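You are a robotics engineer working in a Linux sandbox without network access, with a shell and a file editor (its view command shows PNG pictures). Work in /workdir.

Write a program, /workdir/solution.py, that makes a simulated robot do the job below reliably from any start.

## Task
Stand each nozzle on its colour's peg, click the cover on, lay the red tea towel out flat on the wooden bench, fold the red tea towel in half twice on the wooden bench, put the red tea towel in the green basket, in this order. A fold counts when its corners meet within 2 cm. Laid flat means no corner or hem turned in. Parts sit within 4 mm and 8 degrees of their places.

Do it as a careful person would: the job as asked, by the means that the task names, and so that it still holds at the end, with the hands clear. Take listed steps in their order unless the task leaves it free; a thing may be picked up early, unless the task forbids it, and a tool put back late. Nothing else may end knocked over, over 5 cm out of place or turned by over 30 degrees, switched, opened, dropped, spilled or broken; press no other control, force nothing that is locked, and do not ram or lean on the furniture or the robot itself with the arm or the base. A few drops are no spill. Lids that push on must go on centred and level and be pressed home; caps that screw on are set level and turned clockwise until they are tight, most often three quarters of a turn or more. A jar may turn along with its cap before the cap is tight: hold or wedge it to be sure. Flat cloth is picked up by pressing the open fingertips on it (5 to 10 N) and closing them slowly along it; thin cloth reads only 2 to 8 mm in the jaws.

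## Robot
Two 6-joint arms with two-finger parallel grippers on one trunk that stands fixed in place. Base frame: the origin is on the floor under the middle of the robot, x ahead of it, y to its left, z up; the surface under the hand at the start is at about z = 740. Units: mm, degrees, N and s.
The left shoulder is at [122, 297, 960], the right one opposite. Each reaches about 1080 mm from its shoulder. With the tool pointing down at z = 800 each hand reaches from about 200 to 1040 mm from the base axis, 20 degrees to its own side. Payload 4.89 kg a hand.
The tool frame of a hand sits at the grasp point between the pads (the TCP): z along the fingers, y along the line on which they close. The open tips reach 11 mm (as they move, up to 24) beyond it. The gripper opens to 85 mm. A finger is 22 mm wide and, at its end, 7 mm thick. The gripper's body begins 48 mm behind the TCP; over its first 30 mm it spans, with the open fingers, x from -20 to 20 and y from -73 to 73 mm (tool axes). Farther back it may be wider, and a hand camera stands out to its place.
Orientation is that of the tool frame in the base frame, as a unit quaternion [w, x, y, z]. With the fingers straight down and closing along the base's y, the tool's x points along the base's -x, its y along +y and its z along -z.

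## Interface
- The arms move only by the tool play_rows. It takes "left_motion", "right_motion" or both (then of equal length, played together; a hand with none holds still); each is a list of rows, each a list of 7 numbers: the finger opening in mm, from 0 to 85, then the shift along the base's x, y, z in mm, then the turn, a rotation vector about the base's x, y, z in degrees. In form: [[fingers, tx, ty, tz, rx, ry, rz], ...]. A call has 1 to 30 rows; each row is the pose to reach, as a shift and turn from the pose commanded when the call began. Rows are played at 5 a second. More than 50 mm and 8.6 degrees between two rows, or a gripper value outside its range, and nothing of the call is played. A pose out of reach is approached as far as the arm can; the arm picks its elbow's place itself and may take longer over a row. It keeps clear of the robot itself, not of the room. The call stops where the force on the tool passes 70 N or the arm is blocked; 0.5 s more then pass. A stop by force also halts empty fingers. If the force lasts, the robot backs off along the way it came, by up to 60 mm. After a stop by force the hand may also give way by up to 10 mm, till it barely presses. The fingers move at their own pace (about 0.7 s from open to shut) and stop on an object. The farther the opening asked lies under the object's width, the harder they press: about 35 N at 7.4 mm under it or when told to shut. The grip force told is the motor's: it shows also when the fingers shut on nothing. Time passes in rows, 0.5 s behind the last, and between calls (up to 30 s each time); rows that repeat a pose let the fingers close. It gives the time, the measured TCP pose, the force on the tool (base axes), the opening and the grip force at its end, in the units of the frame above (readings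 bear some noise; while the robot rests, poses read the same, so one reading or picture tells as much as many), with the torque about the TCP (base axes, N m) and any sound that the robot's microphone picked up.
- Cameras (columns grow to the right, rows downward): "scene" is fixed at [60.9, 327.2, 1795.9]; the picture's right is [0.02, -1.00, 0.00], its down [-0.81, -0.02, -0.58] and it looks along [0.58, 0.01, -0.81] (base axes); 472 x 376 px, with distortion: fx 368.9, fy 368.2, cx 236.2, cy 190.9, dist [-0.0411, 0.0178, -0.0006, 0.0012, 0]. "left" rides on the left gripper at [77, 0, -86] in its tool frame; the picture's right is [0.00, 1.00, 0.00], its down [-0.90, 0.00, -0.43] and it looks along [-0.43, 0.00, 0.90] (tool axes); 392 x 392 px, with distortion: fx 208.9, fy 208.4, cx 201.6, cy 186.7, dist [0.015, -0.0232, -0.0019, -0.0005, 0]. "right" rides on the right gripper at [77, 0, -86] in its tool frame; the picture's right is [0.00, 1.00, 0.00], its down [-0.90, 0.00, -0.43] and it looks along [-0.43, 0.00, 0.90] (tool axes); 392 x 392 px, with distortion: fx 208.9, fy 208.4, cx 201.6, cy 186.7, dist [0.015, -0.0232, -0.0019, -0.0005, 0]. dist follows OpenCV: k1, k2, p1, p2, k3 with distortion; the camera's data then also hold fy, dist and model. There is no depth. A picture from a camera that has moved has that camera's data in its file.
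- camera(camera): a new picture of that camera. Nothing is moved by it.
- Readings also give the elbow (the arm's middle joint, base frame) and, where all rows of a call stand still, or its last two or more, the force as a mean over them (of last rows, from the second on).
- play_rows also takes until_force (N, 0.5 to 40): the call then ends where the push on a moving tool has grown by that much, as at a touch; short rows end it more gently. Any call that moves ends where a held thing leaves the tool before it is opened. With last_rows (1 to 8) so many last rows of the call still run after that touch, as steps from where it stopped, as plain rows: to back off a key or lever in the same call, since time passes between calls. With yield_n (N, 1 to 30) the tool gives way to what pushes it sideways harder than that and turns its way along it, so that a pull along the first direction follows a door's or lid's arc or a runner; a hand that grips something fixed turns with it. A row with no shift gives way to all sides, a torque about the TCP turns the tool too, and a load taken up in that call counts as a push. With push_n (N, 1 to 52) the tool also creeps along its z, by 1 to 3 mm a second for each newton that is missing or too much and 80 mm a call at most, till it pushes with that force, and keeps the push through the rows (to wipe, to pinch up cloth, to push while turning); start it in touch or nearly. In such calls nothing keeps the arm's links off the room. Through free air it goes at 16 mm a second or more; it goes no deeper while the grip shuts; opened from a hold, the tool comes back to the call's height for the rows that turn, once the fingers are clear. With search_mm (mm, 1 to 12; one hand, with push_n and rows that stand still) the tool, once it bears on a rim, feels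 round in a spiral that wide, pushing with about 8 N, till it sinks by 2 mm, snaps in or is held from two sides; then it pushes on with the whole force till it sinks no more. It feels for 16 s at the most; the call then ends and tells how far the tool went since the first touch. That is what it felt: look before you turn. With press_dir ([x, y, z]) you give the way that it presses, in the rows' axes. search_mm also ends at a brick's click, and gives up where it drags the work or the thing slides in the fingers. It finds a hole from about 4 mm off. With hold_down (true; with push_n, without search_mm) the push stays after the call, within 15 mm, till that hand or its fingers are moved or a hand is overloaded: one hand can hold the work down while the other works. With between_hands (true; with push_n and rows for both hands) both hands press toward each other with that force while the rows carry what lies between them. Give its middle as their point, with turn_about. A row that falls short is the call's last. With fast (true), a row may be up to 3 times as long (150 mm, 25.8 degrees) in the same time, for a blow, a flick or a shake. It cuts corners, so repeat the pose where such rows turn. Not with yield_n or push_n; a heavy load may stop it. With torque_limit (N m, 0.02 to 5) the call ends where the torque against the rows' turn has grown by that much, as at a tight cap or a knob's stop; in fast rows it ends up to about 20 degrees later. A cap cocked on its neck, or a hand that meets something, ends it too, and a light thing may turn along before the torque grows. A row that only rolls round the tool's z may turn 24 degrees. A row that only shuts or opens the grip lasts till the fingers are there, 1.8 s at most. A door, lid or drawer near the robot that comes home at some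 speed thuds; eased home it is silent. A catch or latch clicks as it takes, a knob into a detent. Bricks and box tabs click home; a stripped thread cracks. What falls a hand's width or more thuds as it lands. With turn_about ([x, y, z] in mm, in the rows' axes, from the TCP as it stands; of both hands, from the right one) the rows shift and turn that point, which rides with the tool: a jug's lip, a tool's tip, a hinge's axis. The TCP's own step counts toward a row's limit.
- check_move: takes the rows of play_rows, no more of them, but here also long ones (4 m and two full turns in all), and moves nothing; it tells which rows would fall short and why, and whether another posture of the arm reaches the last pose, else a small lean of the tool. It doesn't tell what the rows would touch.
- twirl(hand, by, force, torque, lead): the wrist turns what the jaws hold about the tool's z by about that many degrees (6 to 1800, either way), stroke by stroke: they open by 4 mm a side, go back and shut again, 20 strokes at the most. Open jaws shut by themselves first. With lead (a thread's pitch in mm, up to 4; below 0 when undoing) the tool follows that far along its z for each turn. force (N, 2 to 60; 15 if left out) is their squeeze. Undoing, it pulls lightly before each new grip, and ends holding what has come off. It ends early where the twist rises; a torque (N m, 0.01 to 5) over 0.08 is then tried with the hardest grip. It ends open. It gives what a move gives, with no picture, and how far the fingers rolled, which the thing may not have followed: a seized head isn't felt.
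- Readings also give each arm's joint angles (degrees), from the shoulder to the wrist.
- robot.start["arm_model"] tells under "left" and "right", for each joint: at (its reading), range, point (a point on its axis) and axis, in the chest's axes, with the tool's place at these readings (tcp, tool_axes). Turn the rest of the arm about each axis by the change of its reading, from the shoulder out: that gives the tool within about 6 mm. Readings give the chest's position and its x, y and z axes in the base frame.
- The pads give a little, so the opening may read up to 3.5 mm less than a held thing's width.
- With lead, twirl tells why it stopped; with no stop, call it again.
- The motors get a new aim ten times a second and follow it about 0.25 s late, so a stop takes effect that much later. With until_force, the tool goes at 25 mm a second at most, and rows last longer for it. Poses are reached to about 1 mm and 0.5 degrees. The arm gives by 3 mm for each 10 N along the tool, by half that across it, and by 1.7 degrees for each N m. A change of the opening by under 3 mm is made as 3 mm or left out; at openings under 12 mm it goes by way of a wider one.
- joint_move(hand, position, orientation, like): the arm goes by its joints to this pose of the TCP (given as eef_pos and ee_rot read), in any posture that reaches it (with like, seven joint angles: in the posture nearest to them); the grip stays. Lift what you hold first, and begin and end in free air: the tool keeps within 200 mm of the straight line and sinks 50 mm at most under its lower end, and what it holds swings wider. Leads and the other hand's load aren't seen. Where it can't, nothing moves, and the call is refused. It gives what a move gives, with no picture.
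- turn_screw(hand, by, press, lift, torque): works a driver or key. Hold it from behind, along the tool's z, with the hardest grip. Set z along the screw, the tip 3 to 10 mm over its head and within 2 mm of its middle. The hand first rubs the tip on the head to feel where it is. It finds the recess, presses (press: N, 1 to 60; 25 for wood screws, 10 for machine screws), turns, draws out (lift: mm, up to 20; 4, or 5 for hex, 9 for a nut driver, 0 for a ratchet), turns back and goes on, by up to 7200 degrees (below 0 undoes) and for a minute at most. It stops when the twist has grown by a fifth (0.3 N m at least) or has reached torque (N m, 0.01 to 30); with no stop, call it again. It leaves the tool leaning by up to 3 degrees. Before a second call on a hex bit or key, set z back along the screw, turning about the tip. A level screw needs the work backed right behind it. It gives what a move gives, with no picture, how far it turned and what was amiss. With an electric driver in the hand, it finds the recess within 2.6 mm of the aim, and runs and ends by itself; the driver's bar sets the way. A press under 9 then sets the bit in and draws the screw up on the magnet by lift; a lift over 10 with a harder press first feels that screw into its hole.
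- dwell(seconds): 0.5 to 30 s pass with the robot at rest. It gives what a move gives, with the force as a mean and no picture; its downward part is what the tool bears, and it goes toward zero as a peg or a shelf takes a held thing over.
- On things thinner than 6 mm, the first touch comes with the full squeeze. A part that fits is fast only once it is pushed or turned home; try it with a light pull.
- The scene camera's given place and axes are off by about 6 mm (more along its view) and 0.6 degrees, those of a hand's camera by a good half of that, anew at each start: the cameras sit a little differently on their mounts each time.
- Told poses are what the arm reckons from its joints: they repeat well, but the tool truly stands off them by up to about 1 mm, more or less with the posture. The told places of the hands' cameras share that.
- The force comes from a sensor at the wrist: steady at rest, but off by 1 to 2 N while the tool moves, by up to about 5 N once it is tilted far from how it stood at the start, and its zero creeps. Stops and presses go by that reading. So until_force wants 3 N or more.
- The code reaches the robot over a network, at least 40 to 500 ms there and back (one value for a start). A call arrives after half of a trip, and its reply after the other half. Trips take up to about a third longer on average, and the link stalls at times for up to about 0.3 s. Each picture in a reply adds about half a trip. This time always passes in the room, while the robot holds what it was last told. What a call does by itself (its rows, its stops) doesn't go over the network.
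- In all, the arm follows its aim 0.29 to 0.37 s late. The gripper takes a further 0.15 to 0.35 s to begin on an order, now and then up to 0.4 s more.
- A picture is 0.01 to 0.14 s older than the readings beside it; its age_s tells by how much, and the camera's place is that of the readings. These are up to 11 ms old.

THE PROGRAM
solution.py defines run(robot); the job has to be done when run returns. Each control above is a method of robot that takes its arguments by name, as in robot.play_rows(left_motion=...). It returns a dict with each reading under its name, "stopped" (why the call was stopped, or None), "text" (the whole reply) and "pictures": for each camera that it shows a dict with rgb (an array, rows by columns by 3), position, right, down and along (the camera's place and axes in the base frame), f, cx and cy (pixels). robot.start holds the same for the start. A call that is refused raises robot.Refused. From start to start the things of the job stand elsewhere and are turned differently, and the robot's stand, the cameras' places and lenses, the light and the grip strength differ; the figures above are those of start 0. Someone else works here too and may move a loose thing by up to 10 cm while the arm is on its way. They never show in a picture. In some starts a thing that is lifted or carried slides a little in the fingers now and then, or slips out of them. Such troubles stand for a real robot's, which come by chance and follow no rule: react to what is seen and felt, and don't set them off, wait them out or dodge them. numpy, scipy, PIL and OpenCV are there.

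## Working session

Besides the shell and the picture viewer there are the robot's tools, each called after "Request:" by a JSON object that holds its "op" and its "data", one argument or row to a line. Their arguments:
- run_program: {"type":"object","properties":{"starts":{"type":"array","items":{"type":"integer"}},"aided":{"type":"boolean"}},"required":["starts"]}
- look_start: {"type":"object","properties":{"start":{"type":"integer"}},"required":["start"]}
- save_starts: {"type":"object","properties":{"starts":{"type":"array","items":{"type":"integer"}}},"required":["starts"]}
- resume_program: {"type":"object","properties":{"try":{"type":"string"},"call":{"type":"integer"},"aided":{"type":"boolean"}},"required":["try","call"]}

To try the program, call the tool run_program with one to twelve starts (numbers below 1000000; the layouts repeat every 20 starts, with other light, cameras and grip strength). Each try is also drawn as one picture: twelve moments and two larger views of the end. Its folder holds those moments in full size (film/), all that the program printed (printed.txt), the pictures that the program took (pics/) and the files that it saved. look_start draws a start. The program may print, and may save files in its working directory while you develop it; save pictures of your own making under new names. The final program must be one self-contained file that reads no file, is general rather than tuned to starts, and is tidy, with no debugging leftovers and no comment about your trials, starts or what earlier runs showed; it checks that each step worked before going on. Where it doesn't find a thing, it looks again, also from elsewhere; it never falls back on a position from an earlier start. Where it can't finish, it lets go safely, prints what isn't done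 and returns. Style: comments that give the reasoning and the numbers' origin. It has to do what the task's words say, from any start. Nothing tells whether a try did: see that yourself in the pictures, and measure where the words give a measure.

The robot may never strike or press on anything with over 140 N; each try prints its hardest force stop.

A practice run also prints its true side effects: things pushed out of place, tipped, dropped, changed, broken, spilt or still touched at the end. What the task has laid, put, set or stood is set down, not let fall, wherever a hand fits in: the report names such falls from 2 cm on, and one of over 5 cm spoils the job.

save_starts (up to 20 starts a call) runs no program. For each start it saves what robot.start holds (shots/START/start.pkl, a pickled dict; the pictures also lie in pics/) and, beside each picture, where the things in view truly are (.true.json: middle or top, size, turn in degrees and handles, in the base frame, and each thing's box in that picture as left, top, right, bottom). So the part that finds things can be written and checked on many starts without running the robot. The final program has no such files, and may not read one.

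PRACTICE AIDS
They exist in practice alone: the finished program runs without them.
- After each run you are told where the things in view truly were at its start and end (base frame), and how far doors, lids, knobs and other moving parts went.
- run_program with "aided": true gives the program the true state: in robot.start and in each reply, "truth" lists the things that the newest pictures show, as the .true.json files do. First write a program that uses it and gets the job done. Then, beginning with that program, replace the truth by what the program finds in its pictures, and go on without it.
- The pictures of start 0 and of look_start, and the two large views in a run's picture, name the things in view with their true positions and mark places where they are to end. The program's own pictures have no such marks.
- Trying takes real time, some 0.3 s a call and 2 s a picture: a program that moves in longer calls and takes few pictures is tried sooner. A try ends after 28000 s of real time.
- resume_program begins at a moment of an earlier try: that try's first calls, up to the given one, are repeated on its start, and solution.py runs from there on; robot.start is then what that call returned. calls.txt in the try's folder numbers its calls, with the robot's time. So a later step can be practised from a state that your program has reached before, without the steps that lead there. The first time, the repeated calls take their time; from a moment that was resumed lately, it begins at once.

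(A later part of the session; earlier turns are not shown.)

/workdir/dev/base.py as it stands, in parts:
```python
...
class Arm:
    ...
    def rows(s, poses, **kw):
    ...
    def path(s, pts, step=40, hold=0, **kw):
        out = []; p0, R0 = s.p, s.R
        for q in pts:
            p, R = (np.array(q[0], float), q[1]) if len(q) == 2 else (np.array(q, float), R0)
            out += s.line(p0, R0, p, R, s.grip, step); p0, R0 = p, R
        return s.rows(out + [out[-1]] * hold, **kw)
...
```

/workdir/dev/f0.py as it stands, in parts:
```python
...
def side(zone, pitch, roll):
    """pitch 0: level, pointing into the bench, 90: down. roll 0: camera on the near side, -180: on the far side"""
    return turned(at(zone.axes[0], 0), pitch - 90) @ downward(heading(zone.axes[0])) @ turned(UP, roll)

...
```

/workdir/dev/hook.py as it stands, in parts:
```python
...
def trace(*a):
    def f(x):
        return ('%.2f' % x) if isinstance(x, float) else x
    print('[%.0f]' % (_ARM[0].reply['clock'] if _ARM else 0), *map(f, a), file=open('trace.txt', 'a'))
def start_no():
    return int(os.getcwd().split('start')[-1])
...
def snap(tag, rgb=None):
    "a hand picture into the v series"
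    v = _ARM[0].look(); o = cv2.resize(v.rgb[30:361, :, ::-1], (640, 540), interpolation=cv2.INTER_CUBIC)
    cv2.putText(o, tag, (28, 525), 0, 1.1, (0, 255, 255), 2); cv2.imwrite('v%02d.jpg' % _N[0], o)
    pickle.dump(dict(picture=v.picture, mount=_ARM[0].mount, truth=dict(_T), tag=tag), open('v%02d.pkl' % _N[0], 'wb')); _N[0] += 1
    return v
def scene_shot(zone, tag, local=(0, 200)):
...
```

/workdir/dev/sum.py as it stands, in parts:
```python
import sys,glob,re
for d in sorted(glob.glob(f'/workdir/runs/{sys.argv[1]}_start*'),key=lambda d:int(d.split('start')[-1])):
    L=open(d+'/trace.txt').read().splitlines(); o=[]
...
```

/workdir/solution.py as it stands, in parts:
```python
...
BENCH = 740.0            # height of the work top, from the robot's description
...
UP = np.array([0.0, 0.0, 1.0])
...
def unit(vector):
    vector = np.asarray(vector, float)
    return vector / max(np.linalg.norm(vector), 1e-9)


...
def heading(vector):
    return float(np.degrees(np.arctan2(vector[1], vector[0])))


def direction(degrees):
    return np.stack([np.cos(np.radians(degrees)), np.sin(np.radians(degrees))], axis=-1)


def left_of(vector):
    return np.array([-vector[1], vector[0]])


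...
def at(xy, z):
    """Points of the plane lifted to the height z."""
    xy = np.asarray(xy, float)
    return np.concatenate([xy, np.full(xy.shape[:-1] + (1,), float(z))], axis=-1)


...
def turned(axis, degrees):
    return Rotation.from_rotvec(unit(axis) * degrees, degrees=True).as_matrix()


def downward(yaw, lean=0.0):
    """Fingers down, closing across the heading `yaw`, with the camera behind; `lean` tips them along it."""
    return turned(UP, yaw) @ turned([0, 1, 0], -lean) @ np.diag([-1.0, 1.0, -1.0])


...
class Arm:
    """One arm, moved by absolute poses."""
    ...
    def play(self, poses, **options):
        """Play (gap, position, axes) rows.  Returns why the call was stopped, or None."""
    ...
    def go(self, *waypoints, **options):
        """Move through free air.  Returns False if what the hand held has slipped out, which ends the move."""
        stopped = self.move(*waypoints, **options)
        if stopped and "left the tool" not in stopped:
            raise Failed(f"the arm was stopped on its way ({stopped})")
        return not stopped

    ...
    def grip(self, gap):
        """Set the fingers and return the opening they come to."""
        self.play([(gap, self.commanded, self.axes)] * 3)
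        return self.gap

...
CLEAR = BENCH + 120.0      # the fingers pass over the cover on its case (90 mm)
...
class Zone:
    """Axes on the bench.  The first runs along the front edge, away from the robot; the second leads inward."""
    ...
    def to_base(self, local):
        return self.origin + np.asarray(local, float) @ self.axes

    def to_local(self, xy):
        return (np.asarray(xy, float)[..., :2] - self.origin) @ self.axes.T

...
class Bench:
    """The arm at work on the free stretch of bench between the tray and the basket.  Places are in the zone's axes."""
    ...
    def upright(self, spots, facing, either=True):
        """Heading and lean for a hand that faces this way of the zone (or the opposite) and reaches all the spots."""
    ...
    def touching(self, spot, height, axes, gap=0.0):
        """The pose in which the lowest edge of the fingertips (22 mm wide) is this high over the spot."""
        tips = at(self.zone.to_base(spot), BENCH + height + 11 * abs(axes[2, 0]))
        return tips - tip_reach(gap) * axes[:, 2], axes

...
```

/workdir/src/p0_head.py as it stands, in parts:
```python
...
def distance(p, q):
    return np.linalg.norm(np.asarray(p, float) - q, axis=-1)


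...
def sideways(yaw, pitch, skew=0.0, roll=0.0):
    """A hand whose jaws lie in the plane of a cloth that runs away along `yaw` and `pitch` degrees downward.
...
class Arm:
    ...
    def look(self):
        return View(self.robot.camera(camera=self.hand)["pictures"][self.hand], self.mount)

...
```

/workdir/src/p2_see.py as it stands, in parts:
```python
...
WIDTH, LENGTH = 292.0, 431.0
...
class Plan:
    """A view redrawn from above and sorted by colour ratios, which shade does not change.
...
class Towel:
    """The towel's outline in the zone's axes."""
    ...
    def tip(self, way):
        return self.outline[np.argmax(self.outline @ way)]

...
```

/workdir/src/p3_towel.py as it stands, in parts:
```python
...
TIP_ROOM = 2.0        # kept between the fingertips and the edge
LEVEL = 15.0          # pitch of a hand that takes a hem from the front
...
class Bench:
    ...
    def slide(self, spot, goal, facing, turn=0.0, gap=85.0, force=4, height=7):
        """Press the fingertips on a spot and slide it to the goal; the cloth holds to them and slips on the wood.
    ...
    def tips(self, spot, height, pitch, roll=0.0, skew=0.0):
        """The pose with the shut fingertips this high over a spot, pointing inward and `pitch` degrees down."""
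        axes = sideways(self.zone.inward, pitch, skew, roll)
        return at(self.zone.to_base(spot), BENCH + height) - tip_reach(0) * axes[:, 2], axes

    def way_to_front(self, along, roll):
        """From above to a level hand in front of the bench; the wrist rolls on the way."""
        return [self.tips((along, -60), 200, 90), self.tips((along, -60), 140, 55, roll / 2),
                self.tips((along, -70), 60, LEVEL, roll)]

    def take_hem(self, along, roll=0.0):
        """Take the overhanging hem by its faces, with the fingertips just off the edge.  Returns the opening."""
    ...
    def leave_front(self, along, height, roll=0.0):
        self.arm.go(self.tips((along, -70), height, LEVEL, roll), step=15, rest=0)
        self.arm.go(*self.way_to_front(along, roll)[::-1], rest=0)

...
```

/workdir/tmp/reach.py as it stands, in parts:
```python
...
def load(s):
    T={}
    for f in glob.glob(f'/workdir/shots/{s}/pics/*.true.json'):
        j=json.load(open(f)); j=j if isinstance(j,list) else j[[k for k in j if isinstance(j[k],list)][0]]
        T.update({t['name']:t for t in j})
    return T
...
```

View /workdir/tmp/a.png

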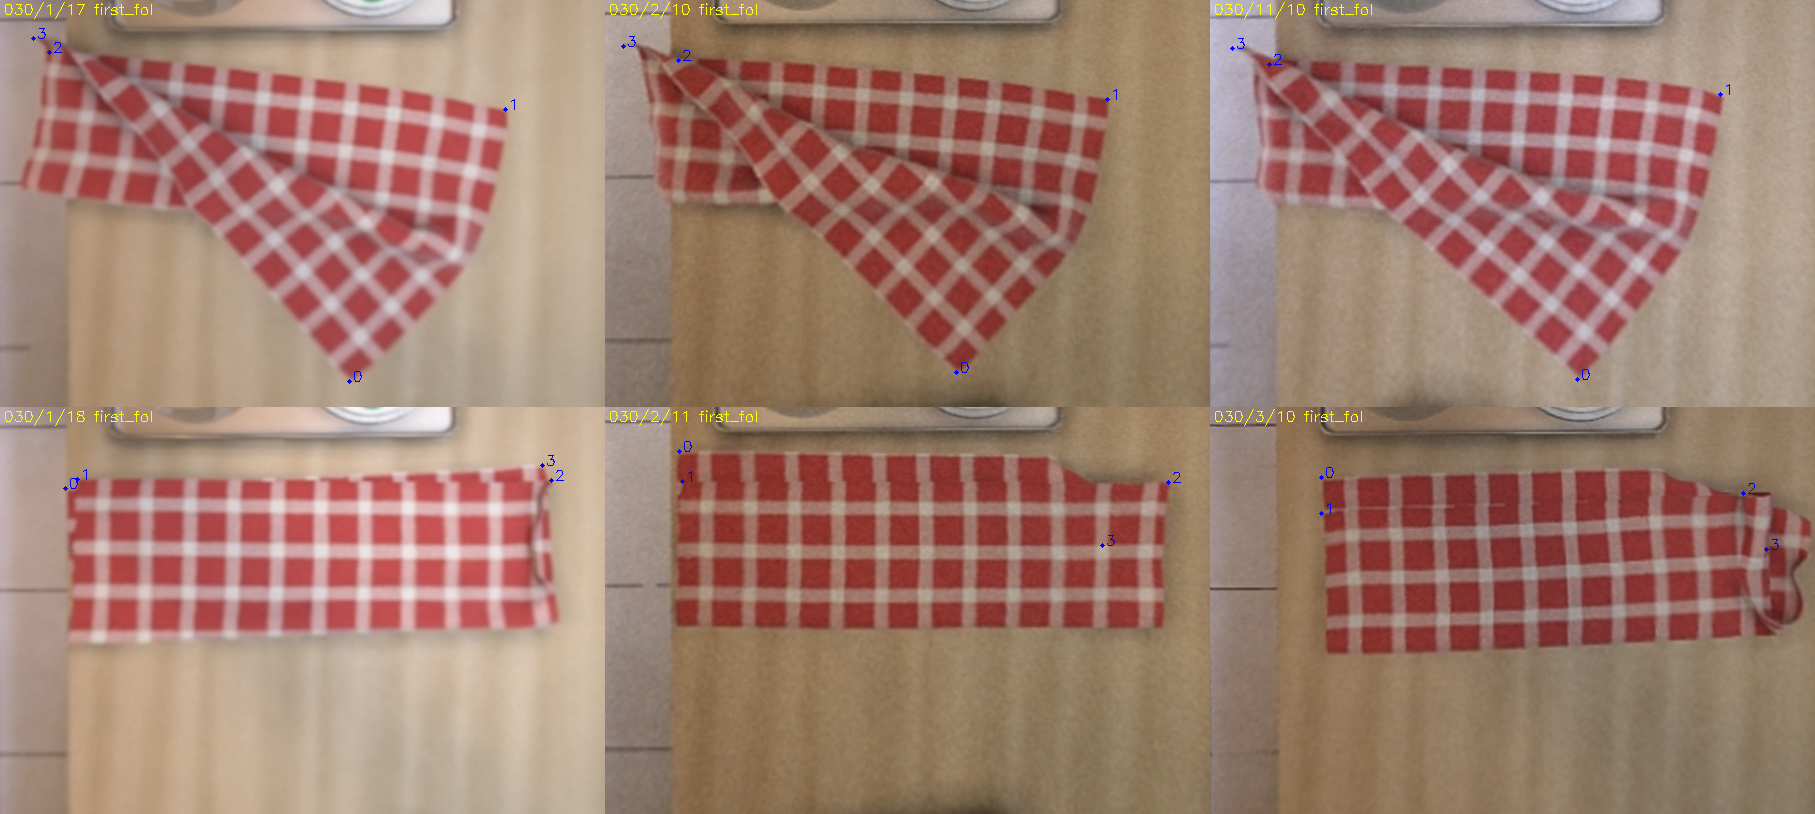

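```bash
cd /workdir && grep -l -i -E "left the tool|slid" runs/*/calls.txt runs/*/trace.txt runs/*/printed.txt 2>/dev/null | head -30; grep -h -c "pull" runs/0{14,28,29,30}_*/trace.txt | paste -sd+ | bc; grep -E " pull .*False" runs/0{28,29,30}_*/trace.txt | cut -c1-140; grep -i "left the tool" runs/*/calls.txt runs/*/trace.txt runs/*/printed.txt | cut -c1-200 | head -20; head -5 runs/030_start1/calls.txt; ls runs/030_start1 | head -50 | tr '\n' ' '
```

```text
runs/018_start6/trace.txt
runs/020_start6/trace.txt
runs/022_start6/trace.txt
runs/023_start6/trace.txt
runs/025_start6/trace.txt
runs/026_start6/trace.txt
runs/027_start6/trace.txt
runs/028_start11/trace.txt
runs/028_start16/trace.txt
runs/028_start19/trace.txt
runs/028_start2/trace.txt
runs/028_start3/trace.txt
runs/028_start4/trace.txt
runs/028_start5/trace.txt
runs/028_start6/trace.txt
runs/029_start0/trace.txt
runs/029_start11/trace.txt
runs/029_start2/trace.txt
runs/029_start3/trace.txt
runs/029_start5/trace.txt
runs/030_start1/trace.txt
runs/030_start11/trace.txt
runs/030_start2/trace.txt
runs/030_start3/trace.txt
runs/030_start5/trace.txt
runs/028_start16/trace.txt:[71] pull [37. 30.] [126.5 -65. ] False 0.00
runs/029_start3/trace.txt:[68] pull [35. 29.] [127. -65.] False 0.00
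runs/020_start6/trace.txt:[324] arc stopped in row 5 (left hand): the held thing left the tool; the commanded pose is now the measured one 0.00 [ 1.1 -2.5  0.2] [-55.1, 28.2, 0.0, 124.2, 138.0, 35.5, 
1 2.2 s play_rows
2 4.4 s play_rows
3 4.5 s camera
4 7.1 s play_rows
5 7.3 s camera
b031.pkl b395.pkl b431.pkl calls.txt film film.png pics printed.txt solution.py trace.txt v00.jpg v00.pkl v01.jpg v01.pkl v02.jpg v02.pkl v03.jpg v03.pkl v04.jpg v04.pkl v05.jpg v05.pkl v06.jpg v06.pkl v07.jpg v07.pkl v08.jpg v08.pkl v09.jpg v09.pkl v10.jpg v10.pkl v11.jpg v11.pkl v12.jpg v12.pkl v13.jpg v13.pkl v14.jpg v14.pkl v15.jpg v15.pkl v16.jpg v16.pkl v17.jpg v17.pkl v18.jpg v18.pkl v19.jpg v19.pkl bash: bc: command not found
```

```bash
cd /workdir && cat > dev/rs.py <<'E'
import glob, json
def resumed(robot, run='030'):
    "a Bench rebuilt from the last plan of an earlier try, and the next variant of the queue"
    arm = Arm(robot, 'left'); fs = sorted(glob.glob('/workdir/runs/%s_start%d/v*.pkl' % (run, start_no())))
    d = [d for d in (pickle.load(open(f, 'rb')) for f in fs) if 'zone' in d][-1]
    arm.mount = d['mount']; bench = Bench.__new__(Bench); bench.arm = arm; bench.zone = Zone(*d['zone'])
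    bench.case = np.array([bench.zone.tray - 85, 277.])
    n = int(os.getcwd().split('/')[-1][:3]); q = json.load(open('/workdir/tmp/queue.json'))
    v = q['v'][(n - q['first']) % len(q['v'])]; trace('VARIANT', v)
    return bench, v
E
cat > dev/q.py <<'E'
"usage: q.py test 'python list of dicts' : build solution.py and set the queue of variants for the next resumes"
import sys,json,glob,os
n=max(int(os.path.basename(d)[:3]) for d in glob.glob('/workdir/runs/*'))+1
json.dump(dict(first=n,v=eval(sys.argv[2])),open('/workdir/tmp/queue.json','w'))
os.system('cd /workdir; cat src/p*.py dev/hook.py dev/rs.py dev/%s.py > solution.py; python3 -m py_compile solution.py'%sys.argv[1]); print('first',n)
E
cat > dev/calls.py <<'E'
"usage: calls.py run pattern [nth] : the call number at which the nth matching trace line was written"
import sys,glob,re
for d in sorted(glob.glob(f'/workdir/runs/{sys.argv[1]}_start*'),key=lambda d:int(d.split('start')[-1])):
    L=[l for l in open(d+'/trace.txt') if re.search(sys.argv[2],l)]; k=int(sys.argv[3]) if len(sys.argv)>3 else 0
    if len(L)<=max(k,0): continue
    t=float(L[k][1:L[k].index(']')]); C=[l.split() for l in open(d+'/calls.txt')]
    c=[x for x in C if x[3]=='play_rows' and float(x[1])<t+0.6][-1]; print(d.split('/')[-1],c[0],c[1])
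E
python3 dev/calls.py 030 first_fol; python3 dev/calls.py 030 ' front '
cat > dev/g1.py <<'E'
def run(robot):
    bench, v = resumed(robot); arm = bench.arm; zone = bench.zone
    towel = bench.towel(); c = zone.to_local(_T['red tea towel']['own_corners'])
    # corner 0 onto corner 1
    d0 = unit(unit(c[0] - c[3]) + left_of(unit(c[0] - c[3])) * -1); u = unit(c[1] - c[2]); d1 = unit(u + left_of(u))
    travel = unit(c[1] - c[0]); inset = v['inset']; gap = v.get('gap', 40)
    close = {'travel': -travel, 'diag': d0, 'across': left_of(d0)}[v['close']]
    spot = c[0] - inset * d0
    axes = downward(*bench.upright([spot], left_of(close)))
    arm.travel(*bench.touching(spot, 8, axes, gap), CLEAR + 20, gap)
    gaps = [gap] * 4 + list(np.arange(gap - 7, 4, -7)) + [0] * 3
    arm.play([(g, arm.commanded, axes) for g in gaps], push_n=7, press_dir=[0, 0, -1])
    goal = c[1] - v['back'] * d1
    axis = at(left_of(travel) @ zone.axes, 0) * -1
    yaw = heading(axes[:, 1]) - 90; arc = []
    for s in np.linspace(0, 1, 13)[1:]:
        cos, sin = direction(180 * s); gone = (1 - cos) / 2
        ax = turned(axis, -v['roll'] * s) @ downward(yaw + v.get('turn', 0) * s, np.degrees(np.arccos(-axes[2, 2])) * (1 - s))
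        arc.append((at(zone.to_base(spot + (goal - spot) * gone), BENCH + v['H'] * sin + 10 * gone) - 24 * ax[:, 2], ax))
    arm.go(*arc[:5], step=25); trace('mid', arm.gap); snap('mid')
    arm.go(*arc[5:], step=25); trace('end', arm.gap, arm.axes[:, 2] @ at(zone.axes, 0).T); snap('end'); scene_shot(zone, 'end', goal)
    arm.grip(24); here = arm.commanded; w = at(travel @ zone.axes, 0) * v['wipe']
    arm.go((here + w + 4 * UP, None), (here + w + 100 * UP, None), step=15, rest=0)
    bench.towel()
E
python3 dev/q.py g1 "[dict(inset=24,close='travel',back=30,roll=20,H=120,wipe=35),dict(inset=34,close='travel',back=40,roll=20,H=120,wipe=45),dict(inset=34,close='across',back=30,roll=60,H=120,wipe=0)]"
```

```text
030_start1 112 262.0
030_start2 80 193.1
030_start3 68 167.6
030_start5 68 155.6
030_start11 78 167.5
030_start1 100 224.2
030_start2 68 154.3
030_start3 56 132.2
030_start5 56 118.1
030_start11 66 135.6
first 31
```

Request:
{"op": "resume_program", "data": {
  "try": "030_start3",
  "call": 68,
  "aided": true
}}

```text
start 3: the program ran to its end; ended at 202 s after 13 calls; force stops 0; side effects: none; picture: runs/031_start3/film.png
truly, at the start (base frame, mm): red piping nozzle middle [477.0, 197.0, 766.0], turned -135.0 degrees; orange piping nozzle middle [368.0, 222.0, 766.0], turned -135.0 degrees; yellow piping nozzle middle [544.0, 130.0, 766.0], turned -135.0 degrees; green piping nozzle middle [410.0, 264.0, 766.0], turned -135.0 degrees; blue piping nozzle middle [502.0, 88.0, 766.0], turned -135.0 degrees; purple piping nozzle middle [435.0, 155.0, 766.0], turned -135.0 degrees; case cover middle [504.0, 334.0, 784.0], turned -135.0 degrees; red tea towel middle [741.0, 460.0, 759.0], its own corners [[838.0, 461.0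, 741.0], [822.0, 387.0, 741.0], [622.0, 502.0, 741.0], [749.0, 606.0, 741.0]], 26% lying open; wooden bench top [890.0, 327.0, 740.0], turned -135.0 degrees; towel basket top [1032.0, 706.0, 744.0], turned -139.0 degrees; nozzle leaflet middle [855.0, -64.0, 873.0], turned -138.0 degrees; nozzle case middle [614.0, 224.0, 765.0], turned -135.0 degrees; nozzle tray middle [511.0, 231.0, 746.0], turned -135.0 degrees
truly, at the end (base frame, mm): red piping nozzle middle [477.0, 197.0, 766.0], turned -135.0 degrees; orange piping nozzle middle [368.0, 222.0, 766.0], turned -135.0 degrees; yellow piping nozzle middle [544.0, 130.0, 766.0], turned -135.0 degrees; green piping nozzle middle [410.0, 264.0, 766.0], turned -135.0 degrees; blue piping nozzle middle [502.0, 88.0, 766.0], turned -135.0 degrees; purple piping nozzle middle [435.0, 155.0, 766.0], turned -135.0 degrees; case cover middle [504.0, 334.0, 784.0], turned -135.0 degrees; red tea towel middle [673.0, 416.0, 743.0], its own corners [[814.0, 247.0, 764.0], [813.0, 241.0, 741.0], [476.0, 501.0, 721.0], [492.0, 527.0, 730.0]], 43% lying open; wooden bench top [890.0, 327.0, 740.0], turned -135.0 degrees; towel basket top [1032.0, 706.0, 744.0], turned -139.0 degrees; nozzle case middle [614.0, 224.0, 765.0], turned -135.0 degrees
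```

Request:
{"op": "resume_program", "data": {
  "try": "030_start3",
  "call": 68,
  "aided": true
}}

```text
start 3: the program ran to its end; ended at 197 s after 13 calls; force stops 0; side effects: none; picture: runs/032_start3/film.png
truly, at the start (base frame, mm): red piping nozzle middle [477.0, 197.0, 766.0], turned -135.0 degrees; orange piping nozzle middle [368.0, 222.0, 766.0], turned -135.0 degrees; yellow piping nozzle middle [544.0, 130.0, 766.0], turned -135.0 degrees; green piping nozzle middle [410.0, 264.0, 766.0], turned -135.0 degrees; blue piping nozzle middle [502.0, 88.0, 766.0], turned -135.0 degrees; purple piping nozzle middle [435.0, 155.0, 766.0], turned -135.0 degrees; case cover middle [504.0, 334.0, 784.0], turned -135.0 degrees; red tea towel middle [741.0, 460.0, 759.0], its own corners [[838.0, 461.0, 741.0], [822.0, 387.0, 741.0], [622.0, 502.0, 741.0], [749.0, 606.0, 741.0]], 26% lying open; wooden bench top [890.0, 327.0, 740.0], turned -135.0 degrees; towel basket top [1032.0, 706.0, 744.0], turned -139.0 degrees; nozzle leaflet middle [855.0, -64.0, 873.0], turned -138.0 degrees; nozzle case middle [614.0, 224.0, 765.0], turned -135.0 degrees; nozzle tray middle [511.0, 231.0, 746.0], turned -135.0 degrees
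truly, at the end (base frame, mm): red piping nozzle middle [477.0, 197.0, 766.0], turned -135.0 degrees; orange piping nozzle middle [368.0, 222.0, 766.0], turned -135.0 degrees; yellow piping nozzle middle [544.0, 130.0, 766.0], turned -135.0 degrees; green piping nozzle middle [410.0, 264.0, 766.0], turned -135.0 degrees; blue piping nozzle middle [502.0, 88.0, 766.0], turned -135.0 degrees; purple piping nozzle middle [435.0, 155.0, 766.0], turned -135.0 degrees; case cover middle [504.0, 334.0, 784.0], turned -135.0 degrees; red tea towel middle [677.0, 413.0, 743.0], its own corners [[821.0, 251.0, 757.0], [813.0, 236.0, 741.0], [477.0, 502.0, 725.0], [492.0, 523.0, 736.0]], 44% lying open; wooden bench top [890.0, 327.0, 740.0], turned -135.0 degrees; towel basket top [1032.0, 706.0, 744.0], turned -139.0 degrees; nozzle case middle [614.0, 224.0, 765.0], turned -135.0 degrees
```

Request:
{"op": "resume_program", "data": {
  "try": "030_start3",
  "call": 68,
  "aided": true
}}

```text
start 3: the program crashed; ended at 178 s after 4 calls; force stops 0; side effects: tips towel is still touched; picture: runs/033_start3/film.png
truly, at the start (base frame, mm): red piping nozzle middle [477.0, 197.0, 766.0], turned -135.0 degrees; orange piping nozzle middle [368.0, 222.0, 766.0], turned -135.0 degrees; yellow piping nozzle middle [544.0, 130.0, 766.0], turned -135.0 degrees; green piping nozzle middle [410.0, 264.0, 766.0], turned -135.0 degrees; blue piping nozzle middle [502.0, 88.0, 766.0], turned -135.0 degrees; purple piping nozzle middle [435.0, 155.0, 766.0], turned -135.0 degrees; case cover middle [504.0, 334.0, 784.0], turned -135.0 degrees; red tea towel middle [741.0, 460.0, 759.0], its own corners [[838.0, 461.0, 741.0], [822.0, 387.0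, 741.0], [622.0, 502.0, 741.0], [749.0, 606.0, 741.0]], 26% lying open; wooden bench top [890.0, 327.0, 740.0], turned -135.0 degrees; towel basket top [1032.0, 706.0, 744.0], turned -139.0 degrees; nozzle leaflet middle [855.0, -64.0, 873.0], turned -138.0 degrees; nozzle case middle [614.0, 224.0, 765.0], turned -135.0 degrees; nozzle tray middle [511.0, 231.0, 746.0], turned -135.0 degrees
truly, at the end (base frame, mm): red piping nozzle middle [477.0, 197.0, 766.0], turned -135.0 degrees; orange piping nozzle middle [368.0, 222.0, 766.0], turned -135.0 degrees; yellow piping nozzle middle [544.0, 130.0, 766.0], turned -135.0 degrees; green piping nozzle middle [410.0, 264.0, 766.0], turned -135.0 degrees; blue piping nozzle middle [502.0, 88.0, 766.0], turned -135.0 degrees; purple piping nozzle middle [435.0, 155.0, 766.0], turned -135.0 degrees; case cover middle [504.0, 334.0, 784.0], turned -135.0 degrees; red tea towel middle [681.0, 450.0, 744.0], its own corners [[866.0, 518.0, 755.0], [815.0, 247.0, 741.0], [477.0, 503.0, 720.0], [470.0, 519.0, 746.0]], 56% lying open; wooden bench top [890.0, 327.0, 740.0], turned -135.0 degrees; towel basket top [1032.0, 706.0, 744.0], turned -139.0 degrees; green basket middle [1032.0, 706.0, 760.0], turned -139.0 degrees; nozzle case middle [614.0, 224.0, 765.0], turned -135.0 degrees; nozzle tray middle [511.0, 231.0, 746.0], turned -135.0 degrees
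solution.py:1305: RuntimeWarning: invalid value encountered in arccos
  ax = turned(axis, -v['roll'] * s) @ downward(yaw + v.get('turn', 0) * s, np.degrees(np.arccos(-axes[2, 2])) * (1 - s))
  r = _umath_linalg.det(a, signature=signature)
Traceback (most recent call last):
  File "solution.py", line 1307, in run
    arm.go(*arc[:5], step=25); trace('mid', arm.gap); snap('mid')
    ~~~~~~^^^^^^^^^^^^^^^^^^^
  File "solution.py", line 141, in go
    stopped = self.move(*waypoints, **options)
  File "solution.py", line 130, in move
    turn = Rotation.from_matrix(goal_axes @ axes.T).as_rotvec(degrees=True)
           ~~~~~~~~~~~~~~~~~~~~^^^^^^^^^^^^^^^^^^^^
  File "scipy/spatial/transform/_rotation.pyx", line 1159, in scipy.spatial.transform._rotation.Rotation.from_matrix
numpy.linalg.LinAlgError: SVD did not converge
```

```bash
cd /workdir; cat > dev/rows.py <<'E'
"usage: rows.py scale first last [slice] : one row of pictures per run, and its trace"
import sys,glob,cv2,numpy as np,os,re
scale=float(sys.argv[1]); rows=[]
for r in range(int(sys.argv[2]),int(sys.argv[3])+1):
  for d in sorted(glob.glob('/workdir/runs/%03d_start*'%r),key=lambda d:int(d.split('start')[-1])):
    fs=sorted(glob.glob(d+'/v*.jpg'),key=lambda f:int(os.path.basename(f)[1:-4])); fs=eval('fs['+(sys.argv[4] if len(sys.argv)>4 else ':')+']')
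    ims=[]
    for f in fs:
        im=cv2.imread(f); cv2.putText(im,'%d/%s/%s'%(r,d.split('start')[-1],os.path.basename(f)[1:-4]),(5,34),0,1.2,(255,255,0),3)
        ims.append(cv2.resize(cv2.resize(im,(640,540)),None,fx=scale,fy=scale,interpolation=cv2.INTER_AREA))
    if ims: rows.append(ims)
if all(len(r)<=2 for r in rows):
    al=[i for r in rows for i in r]; n=int(1900/al[0].shape[1]); n-=n%len(rows[0]); rows=[al[i:i+n] for i in range(0,len(al),n)]
h,w=rows[0][0].shape[:2]; M=np.zeros((h*len(rows),w*max(map(len,rows)),3),np.uint8)
for y,r in enumerate(rows):
    for x,i in enumerate(r): M[y*h:y*h+h,x*w:x*w+w]=i
cv2.imwrite('/workdir/tmp/a.png',M); print(M.shape)
E
python3 dev/rows.py 0.55 31 32; cut -c1-170 runs/03[12]_start3/trace.txt
```

```text
(594, 1760, 3)
[168] VARIANT {'inset': 24, 'close': 'travel', 'back': 30, 'roll': 20, 'H': 120, 'wipe': 35}
[169] TOWEL 0 run [[128, 260], [-117, 402], [-161, -21], [-173, -28]] [1, 1, -20, 6] 0.58 29 seen 0.564 425 265 [[-173, -16], [-37, -17], [129, 271], [-117, 401]]
[186] mid 2.40
[191] end 2.40 [-0.3  0.2]
[191] SCENE end [[-90, 391, 12], [-112, 402, 1], [-162, -20, -19], [-133, -27, -10]]
[201] TOWEL 4 run [[-107, 400], [-112, 403], [-162, -20], [-132, -26]] [24, 1, -19, -10] 0.43 40 seen 0.407 439 133 [[-157, -24], [-29, -10], [2, 382], [-119, 410]]
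[168] VARIANT {'inset': 34, 'close': 'travel', 'back': 40, 'roll': 20, 'H': 120, 'wipe': 45}
[169] TOWEL 0 run [[128, 260], [-117, 402], [-161, -21], [-173, -28]] [1, 1, -20, 6] 0.58 29 seen 0.564 425 265 [[-174, -16], [-37, -17], [129, 271], [-118, 401]]
[182] mid 2.40
[186] end 2.40 [-0.3  0.2]
[186] SCENE end [[-78, 389, 6], [-115, 407, 1], [-161, -20, -15], [-135, -24, -4]]
[196] TOWEL 4 run [[-99, 402], [-115, 407], [-161, -20], [-135, -24]] [17, 1, -15, -4] 0.44 24 seen 0.422 437 132 [[-159, -22], [-41, -19], [4, 394], [-123, 409]]
```

View /workdir/tmp/a.png

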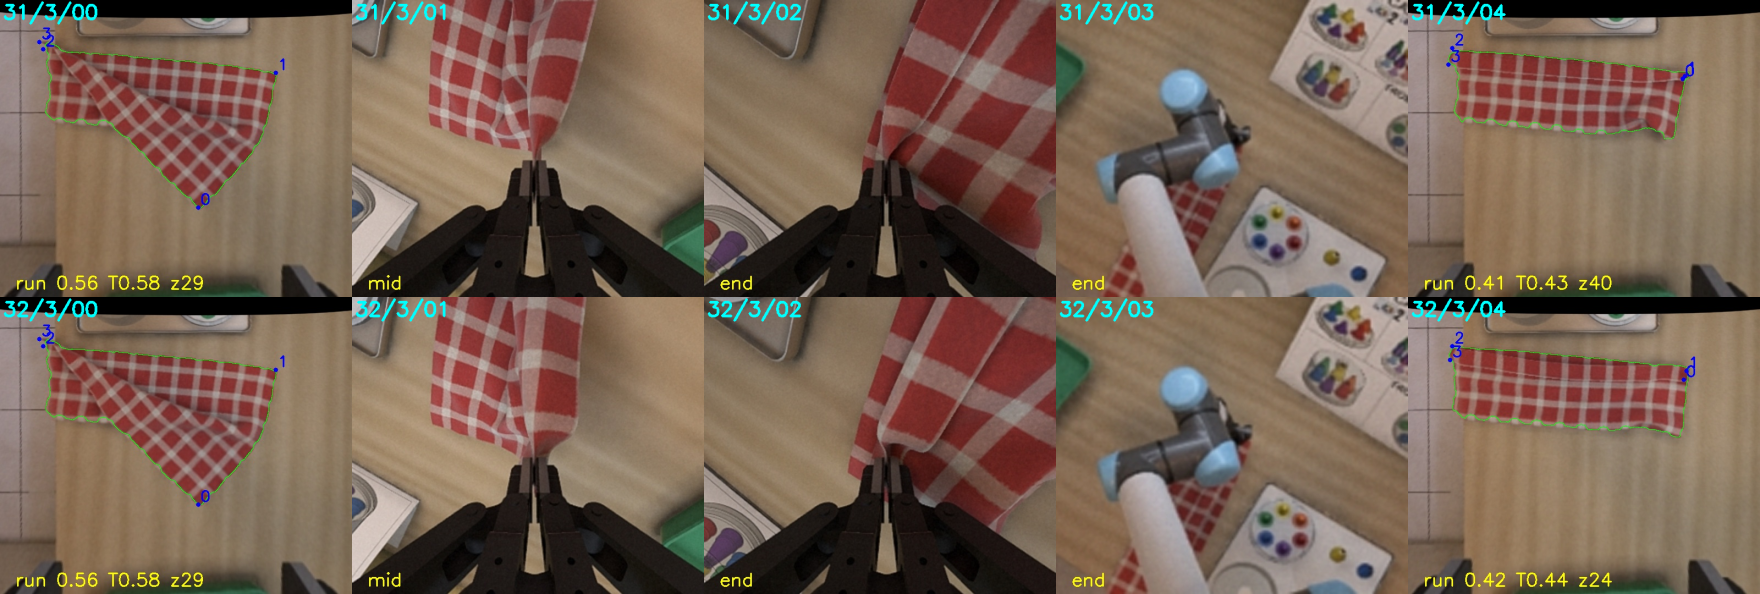

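```bash
cd /workdir && cat > dev/g2.py <<'E'
def near_side(towel):
    """Rear near corner and the direction of the near side, front to rear."""
    corner = towel.tip(direction(135))
    rows = np.arange(90, corner[1] - 25, 4)
    pts = np.array([towel.outline[np.abs(towel.outline[:, 1] - b) < 1][:, 0].min() for b in rows])
    slope, at0 = np.polyfit(rows, pts, 1)
    u = unit([slope, 1]); n = -left_of(u)
    p = np.array([at0 + 0.5, 0]); sel = towel.outline[np.abs((towel.outline - p) @ n - 40) < 25]
    return p + u * (np.percentile(((sel - p) @ u)[(sel - p) @ u > 300], 60) - 1.5), u

def take(bench, along, skew, depth=-TIP_ROOM):
    arm = bench.arm
    arm.go(*bench.way_to_front(along, 0), gap=60, rest=0)
    arm.go(bench.tips((along, -70), 0, LEVEL, 0, skew), bench.tips((along, depth), 2, LEVEL, 0, skew), step=20)
    snap('open')
    arm.play([(gap, arm.commanded, arm.axes) for gap in (45, 30, 20, 10, 0, 0, 0)])
    trace("hem", along, arm.gap, arm.force)

def page(bench, front, v):
    arm = bench.arm
    start, end = front[1, 0] - v['d0'], front[0, 0] + v['d0'] - v['over']
    bench.take_hem(start, roll=-180)
    radius, arc = (start - end) / 2, []
    for share in np.linspace(0, 1, 13)[1:]:
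        cos, sin = direction(180 * share)
        spot = (end + radius * (1 + cos), -TIP_ROOM - v.get('out', 6) * share)
        arc.append(bench.tips(spot, v.get('k', 0.85) * radius * sin + 14 * share, LEVEL, roll=-180 * (1 - share)))
    arm.go(*arc, step=25)
    arm.grip(16)
    bench.leave_front(end, 14)

def both(bench, v):
    arm, zone = bench.arm, bench.zone
    for _ in range(3):
        towel = bench.towel(); c1, u = near_side(towel); n = -left_of(u)
        g = c1 - LENGTH * u + v['d'] * n
        trace('cone', c1, u * 57.3, g)
        if g[1] > -v['oh'] - 4: break
        spot = c1 + 60 * n - 70 * u
        bench.slide(spot, spot + u * (-v['oh'] - g[1] + 3), n, gap=50)
    skew = 90 - heading(u)
    take(bench, g[0] + (-g[1]) * u[0], skew, -TIP_ROOM - 1)
    along, lane = g[0], v.get('lane', -40)
    depth = -g[1] - TIP_ROOM - 1
    end = np.array([lane, LENGTH - depth + v.get('in', 10)])
    T = bench.tips
    lift = [T((along, 5), 30, 35, 0, skew), T((along, 30), 100, 90), T((lane, 60), 280, 90), T((lane, 40), LENGTH + 24, 90), T((lane, -50), LENGTH + 24, 90)]
    h = v.get('h', 30)
    draw = [T((lane, -50), 40, 90), T((lane, 20), 40, 90), T((lane, 100), h, 90), T(end - [0, 30], h, 90), T(end, 12, 90)]
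    arm.go(*lift, step=25, rest=3); scene_shot(zone, 'hang', (lane, -50))
    arm.go(*draw, step=20, rest=3); scene_shot(zone, 'strip', (lane, 200))
    def arc(start, goal, shares):
        for share in shares:
            cos, sin = direction(180 * share); gone = (1 - cos) / 2
            yield T(start + (goal - start) * gone, v.get('H', 170) * sin + 12 + (v.get('eh', 14) - 12) * gone, np.interp(share, [0.5, 0.9], [90, v.get('ep', 45)]))
    goal = np.array([lane, depth + 10])
    arm.go(*arc(end, goal, np.linspace(0, .5, 7)[1:]), step=25, rest=2)
    t = Towel(Plan(arm.look(), zone)); low = t.outline[t.outline[:, 1] < 110]
    crease = low[np.argmax(low @ [1, -1])]; side = low[np.argmax(low @ [-1, -1])]
    trace('free end', side, crease)
    goal = np.array([crease[0] + 2 - (WIDTH / 2 - 4 - v['d']), (crease[1] + side[1]) / 2 + depth + v.get('db', 0)])
    arm.go(*arc(end, goal, np.linspace(.5, 1, 7)[1:]), step=25, rest=2); snap('landed'); trace('landed', goal, arm.gap, arm.force)
    arm.grip(14); back = arm.commanded - at(zone.axes[1], 0) * 45
    arm.go((back + 3 * UP, None), (back + 120 * UP, None), step=15, rest=0)
    return bench.towel()

def run(robot):
    bench, v = resumed(robot)
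    towel = bench.towel()
    front = np.column_stack([towel.corners[:2, 0], towel.corners[:1:-1, 1] - LENGTH])
    page(bench, front, v)
    both(bench, v)
E
python3 dev/q.py g2 "[dict(d0=20,over=22,d=68,oh=19)]"
```

```text
first 34
```

Request:
{"op": "resume_program", "data": {
  "try": "030_start3",
  "call": 56,
  "aided": true
}}

```text
start 3: the program ran to its end; ended at 239 s after 36 calls; force stops 0; side effects: none; picture: runs/034_start3/film.png
truly, at the start (base frame, mm): red piping nozzle middle [477.0, 197.0, 766.0], turned -135.0 degrees; orange piping nozzle middle [368.0, 222.0, 766.0], turned -135.0 degrees; yellow piping nozzle middle [544.0, 130.0, 766.0], turned -135.0 degrees; green piping nozzle middle [410.0, 264.0, 766.0], turned -135.0 degrees; blue piping nozzle middle [502.0, 88.0, 766.0], turned -135.0 degrees; purple piping nozzle middle [435.0, 155.0, 766.0], turned -135.0 degrees; case cover middle [504.0, 334.0, 784.0], turned -135.0 degrees; red tea towel middle [741.0, 460.0, 759.0], its own corners [[838.0, 461.0, 741.0], [822.0, 387.0, 741.0], [622.0, 502.0, 741.0], [749.0, 606.0, 741.0]], 26% lying open; wooden bench top [890.0, 327.0, 740.0], turned -135.0 degrees; towel basket top [1032.0, 706.0, 744.0], turned -139.0 degrees; nozzle leaflet middle [855.0, -64.0, 873.0], turned -138.0 degrees; nozzle case middle [614.0, 224.0, 765.0], turned -135.0 degrees; nozzle tray middle [511.0, 231.0, 746.0], turned -135.0 degrees
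truly, at the end (base frame, mm): red piping nozzle middle [477.0, 197.0, 766.0], turned -135.0 degrees; orange piping nozzle middle [368.0, 222.0, 766.0], turned -135.0 degrees; yellow piping nozzle middle [544.0, 130.0, 766.0], turned -135.0 degrees; green piping nozzle middle [410.0, 264.0, 766.0], turned -135.0 degrees; blue piping nozzle middle [502.0, 88.0, 766.0], turned -135.0 degrees; purple piping nozzle middle [435.0, 155.0, 766.0], turned -135.0 degrees; case cover middle [504.0, 334.0, 784.0], turned -135.0 degrees; red tea towel middle [660.0, 503.0, 745.0], its own corners [[544.0, 526.0, 741.0], [549.0, 522.0, 743.0], [545.0, 561.0, 738.0], [532.0, 533.0, 749.0]], 27% lying open; wooden bench top [890.0, 327.0, 740.0], turned -135.0 degrees; towel basket top [1032.0, 706.0, 744.0], turned -139.0 degrees; nozzle case middle [614.0, 224.0, 765.0], turned -135.0 degrees
```

```bash
cd /workdir && python3 dev/rows.py 0.49 34 34 1:; cut -c1-170 runs/034_start3/trace.txt; python3 - <<'E'
import cv2,numpy as np
m=cv2.imread('/workdir/tmp/a.png'); n=m.shape[1]//314; h=(n+1)//2*314
m=np.pad(m,((0,0),(0,2*h-m.shape[1]),(0,0))); cv2.imwrite('/workdir/tmp/a.png',cv2.resize(np.vstack([m[:,:h],m[:,h:]]),None,fx=1.3,fy=1.3))
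E
```

```text
(265, 2512, 3)
[132] VARIANT {'d0': 20, 'over': 22, 'd': 68, 'oh': 19}
[134] TOWEL 0 run [[141, 415], [-142, 412], [-145, -21], [145, -13]] [1, 1, -8, -11] 0.97 8 seen 0.982 435 295 [[-142, -11], [144, -16], [142, 415], [-143, 411]]
[149] hem 123.58 2.40 [-0.7 -2.7  1.3]
[168] TOWEL 1 both [[132, 266], [-117, 402], [-161, -23], [-166, -30]] [1, 1, -18, 7] 0.60 31 seen 0.594 434 268 [[-168, -26], [-31, -40], [132, 277], [-118, 401]]
[168] cone [-122.5  398.5] [ 5.8 57. ] [-98.2 -37.2]
[174] slide [-69.9 322.8] [-67.7 343.9] 0.00 0.00 None [-0.9  1.7  4.4] [-0.1  0.5 -5.5]
[179] TOWEL 2 both [[132, 275], [-113, 418], [-165, -15], [-171, -12]] [1, 1, -2, 14] 0.60 32 seen 0.600 438 268 [[-174, -13], [-32, -33], [133, 284], [-113, 417]]
[179] cone [-118.6  415.5] [ 6.3 57. ] [-98.3 -20.3]
[196] hem -96.10 3.60 [-3.1  1.1 -5.5]
[205] SCENE hang [[-110, -48, 34], [-92, -54, 36], [-107, -55, 472], [-62, -12, 437]]
[218] SCENE strip [[-97, 11, 1], [-97, 17, 3], [-103, 429, 34], [-116, 443, 18]]
[223] TOWEL 6 run [[-98, 11], [-96, 18], [-107, 223], [-63, 264]] [1, 3, 200, 165] 0.28 203 seen 0.301 290 186 [[-96, 16], [44, 20], [55, 261], [-108, 264]]
[223] free end [-96.  16.] [41. 18.]
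[228] landed [-31.   34.3] 2.80 [ 0.7 -2.1 -2.5]
[238] TOWEL 8 both [[-97, 11], [-96, 18], [-71, -12], [-100, -2]] [1, 3, -2, 9] 0.27 24 seen 0.268 234 152 [[-99, -1], [38, -9], [42, 221], [-105, 217]]
```

View /workdir/tmp/a.png

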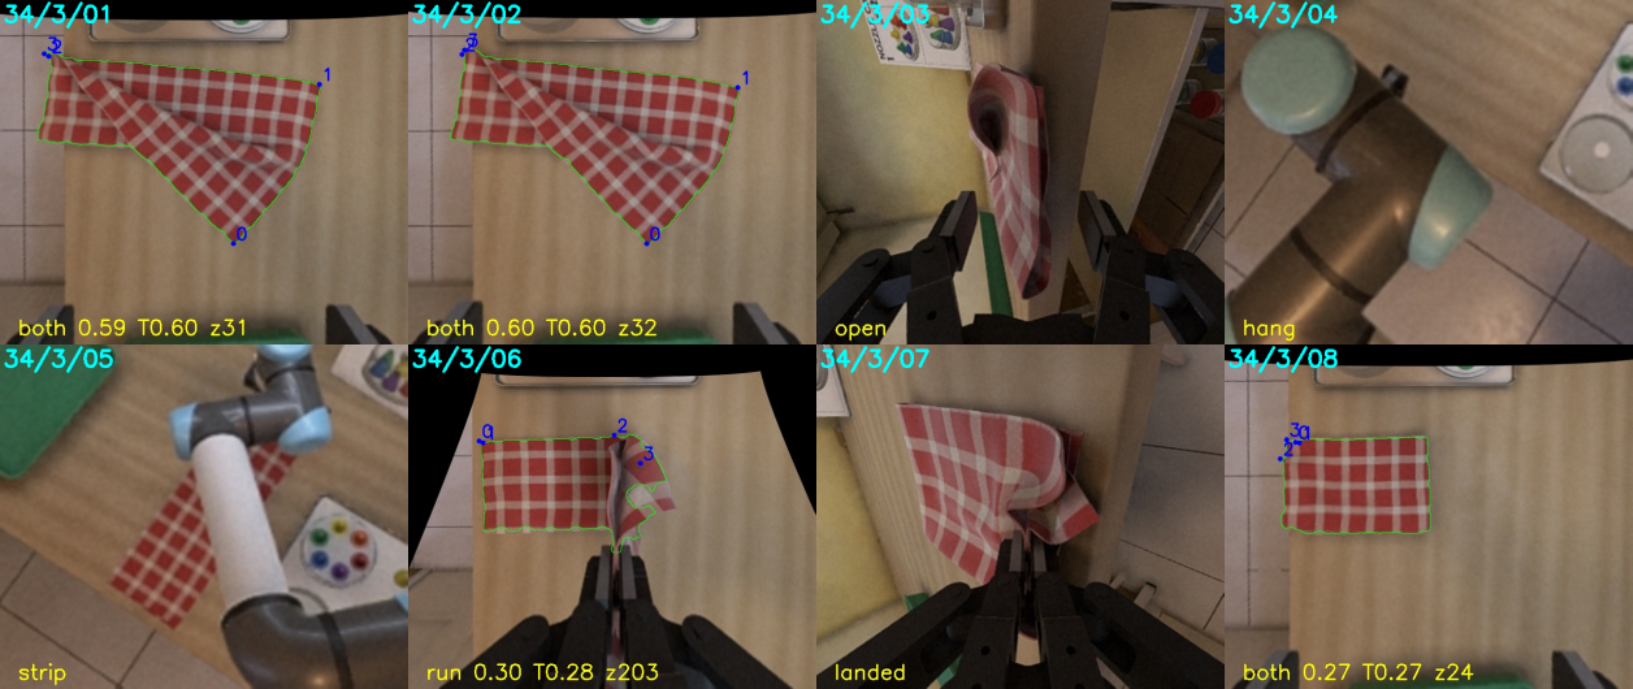

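```bash
cd /workdir && python3 - <<'E'
s=open('dev/g2.py').read()
a=s.index("    depth = -g[1]"); b=s.index("    return bench.towel()\n\ndef run")
s=s[:a]+'''    depth = -g[1] - TIP_ROOM - 1
    end = np.array([lane, LENGTH - depth + v.get('in', 20)])
    tilt = v.get('tilt', 0)
    def T(spot, h, pitch, skew=0, yaw=0):
        axes = sideways(zone.inward + yaw, pitch, skew)
        return at(zone.to_base(spot), BENCH + h) - 24 * axes[:, 2], axes
    lift = [T((along, 5), 30, 35, skew), T((along, 30), 100, 90), T((lane, 60), 280, 90, tilt), T((lane, 40), LENGTH + 24, 90, tilt), T((lane, -50), LENGTH + 24, 90, tilt)]
    h = v.get('h', 30)
    draw = [T((lane, -50), 40, 90, tilt), T((lane, 20), 40, 90, tilt), T((lane, 100), h, 90, 0, -tilt), T(end - [0, 30], h, 90, 0, -tilt), T(end, 12, 90, 0, -tilt)]
    arm.go(*lift, step=25, rest=3)
    arm.go(*draw, step=20, rest=3); scene_shot(zone, 'strip', (lane, 200))
    def arc(start, goal, shares, yaw):
        for share in shares:
            cos, sin = direction(180 * share); gone = (1 - cos) / 2
            yield T(start + (goal - start) * gone, v.get('H', 170) * sin + 12 + (v.get('eh', 14) - 12) * gone, np.interp(share, [0.5, 0.9], [90, v.get('ep', 45)]), 0, yaw)
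    goal = end - 380 * direction(90 + tilt)
    arm.go(*arc(end, goal, np.linspace(0, .5, 7)[1:], -tilt), step=25, rest=2)
    t = Towel(Plan(arm.look(), zone)); low = t.outline[t.outline[:, 1] < 140]
    crease = low[np.argmax(low @ [1, -1])]; side = low[np.argmax(low @ [-1, -1])]
    rows = np.arange(max(crease[1], side[1]) + 15, 140, 3); ends = np.array([(lambda x: [x.min(), x.max()])(low[np.abs(low[:, 1] - b) < 1][:, 0]) for b in rows])
    u = unit([np.polyfit(rows, ends.mean(axis=1), 1)[0], 1]); n = -left_of(u)
    trace('free end', side, crease, u * 57.3)
    goal = (side + crease) / 2 + n * (v['d'] - 70 + v.get('da', 0)) + u * (depth + v.get('db', 18))
    arm.go(*arc(end, goal, np.linspace(.5, 1, 7)[1:], 90 - heading(u)), step=25, rest=2); snap('landed'); trace('landed', goal, arm.gap, arm.force)
    arm.grip(14); back = arm.commanded - at(u @ zone.axes, 0) * 45
    arm.go((back + 3 * UP, None), (back + 120 * UP, None), step=15, rest=0)
    towel = bench.towel(); c = np.array(_T['red tea towel']['own_corners']); trace('SPREAD', distance(c[:, None], c).max())
    return towel
'''+s[b+len("    return bench.towel()\n"):]
open('dev/g2.py','w').write(s)
E
python3 dev/q.py g2 "[dict(d0=20,over=18,d=45,oh=17,tilt=-8,lane=-60),dict(d0=20,over=18,d=30,oh=17,tilt=-11,lane=-60),dict(d0=20,over=18,d=45,oh=17,tilt=0,lane=-60)]"
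```

```text
first 35
```

Request:
{"op": "resume_program", "data": {
  "try": "030_start3",
  "call": 56,
  "aided": true
}}

```text
start 3: the program ran to its end; ended at 242 s after 35 calls; force stops 0; side effects: none; picture: runs/035_start3/film.png
truly, at the start (base frame, mm): red piping nozzle middle [477.0, 197.0, 766.0], turned -135.0 degrees; orange piping nozzle middle [368.0, 222.0, 766.0], turned -135.0 degrees; yellow piping nozzle middle [544.0, 130.0, 766.0], turned -135.0 degrees; green piping nozzle middle [410.0, 264.0, 766.0], turned -135.0 degrees; blue piping nozzle middle [502.0, 88.0, 766.0], turned -135.0 degrees; purple piping nozzle middle [435.0, 155.0, 766.0], turned -135.0 degrees; case cover middle [504.0, 334.0, 784.0], turned -135.0 degrees; red tea towel middle [741.0, 460.0, 759.0], its own corners [[838.0, 461.0, 741.0], [822.0, 387.0, 741.0], [622.0, 502.0, 741.0], [749.0, 606.0, 741.0]], 26% lying open; wooden bench top [890.0, 327.0, 740.0], turned -135.0 degrees; towel basket top [1032.0, 706.0, 744.0], turned -139.0 degrees; nozzle leaflet middle [855.0, -64.0, 873.0], turned -138.0 degrees; nozzle case middle [614.0, 224.0, 765.0], turned -135.0 degrees; nozzle tray middle [511.0, 231.0, 746.0], turned -135.0 degrees
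truly, at the end (base frame, mm): red piping nozzle middle [477.0, 197.0, 766.0], turned -135.0 degrees; orange piping nozzle middle [368.0, 222.0, 766.0], turned -135.0 degrees; yellow piping nozzle middle [544.0, 130.0, 766.0], turned -135.0 degrees; green piping nozzle middle [410.0, 264.0, 766.0], turned -135.0 degrees; blue piping nozzle middle [502.0, 88.0, 766.0], turned -135.0 degrees; purple piping nozzle middle [435.0, 155.0, 766.0], turned -135.0 degrees; case cover middle [504.0, 334.0, 784.0], turned -135.0 degrees; red tea towel middle [657.0, 469.0, 745.0], its own corners [[530.0, 488.0, 741.0], [535.0, 487.0, 743.0], [539.0, 496.0, 754.0], [545.0, 479.0, 766.0]], 26% lying open; wooden bench top [890.0, 327.0, 740.0], turned -135.0 degrees; towel basket top [1032.0, 706.0, 744.0], turned -139.0 degrees; nozzle case middle [614.0, 224.0, 765.0], turned -135.0 degrees
```

Request:
{"op": "resume_program", "data": {
  "try": "030_start3",
  "call": 56,
  "aided": true
}}

```text
start 3: the program ran to its end; ended at 242 s after 35 calls; force stops 0; side effects: none; picture: runs/036_start3/film.png
truly, at the start (base frame, mm): red piping nozzle middle [477.0, 197.0, 766.0], turned -135.0 degrees; orange piping nozzle middle [368.0, 222.0, 766.0], turned -135.0 degrees; yellow piping nozzle middle [544.0, 130.0, 766.0], turned -135.0 degrees; green piping nozzle middle [410.0, 264.0, 766.0], turned -135.0 degrees; blue piping nozzle middle [502.0, 88.0, 766.0], turned -135.0 degrees; purple piping nozzle middle [435.0, 155.0, 766.0], turned -135.0 degrees; case cover middle [504.0, 334.0, 784.0], turned -135.0 degrees; red tea towel middle [741.0, 460.0, 759.0], its own corners [[838.0, 461.0, 741.0], [822.0, 387.0, 741.0], [622.0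, 502.0, 741.0], [749.0, 606.0, 741.0]], 26% lying open; wooden bench top [890.0, 327.0, 740.0], turned -135.0 degrees; towel basket top [1032.0, 706.0, 744.0], turned -139.0 degrees; nozzle leaflet middle [855.0, -64.0, 873.0], turned -138.0 degrees; nozzle case middle [614.0, 224.0, 765.0], turned -135.0 degrees; nozzle tray middle [511.0, 231.0, 746.0], turned -135.0 degrees
truly, at the end (base frame, mm): red piping nozzle middle [477.0, 197.0, 766.0], turned -135.0 degrees; orange piping nozzle middle [368.0, 222.0, 766.0], turned -135.0 degrees; yellow piping nozzle middle [544.0, 130.0, 766.0], turned -135.0 degrees; green piping nozzle middle [410.0, 264.0, 766.0], turned -135.0 degrees; blue piping nozzle middle [502.0, 88.0, 766.0], turned -135.0 degrees; purple piping nozzle middle [435.0, 155.0, 766.0], turned -135.0 degrees; case cover middle [504.0, 334.0, 784.0], turned -135.0 degrees; red tea towel middle [642.0, 460.0, 746.0], its own corners [[513.0, 465.0, 741.0], [527.0, 483.0, 744.0], [522.0, 482.0, 745.0], [518.0, 463.0, 755.0]], 27% lying open; wooden bench top [890.0, 327.0, 740.0], turned -135.0 degrees; towel basket top [1032.0, 706.0, 744.0], turned -139.0 degrees; nozzle case middle [614.0, 224.0, 765.0], turned -135.0 degrees
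```

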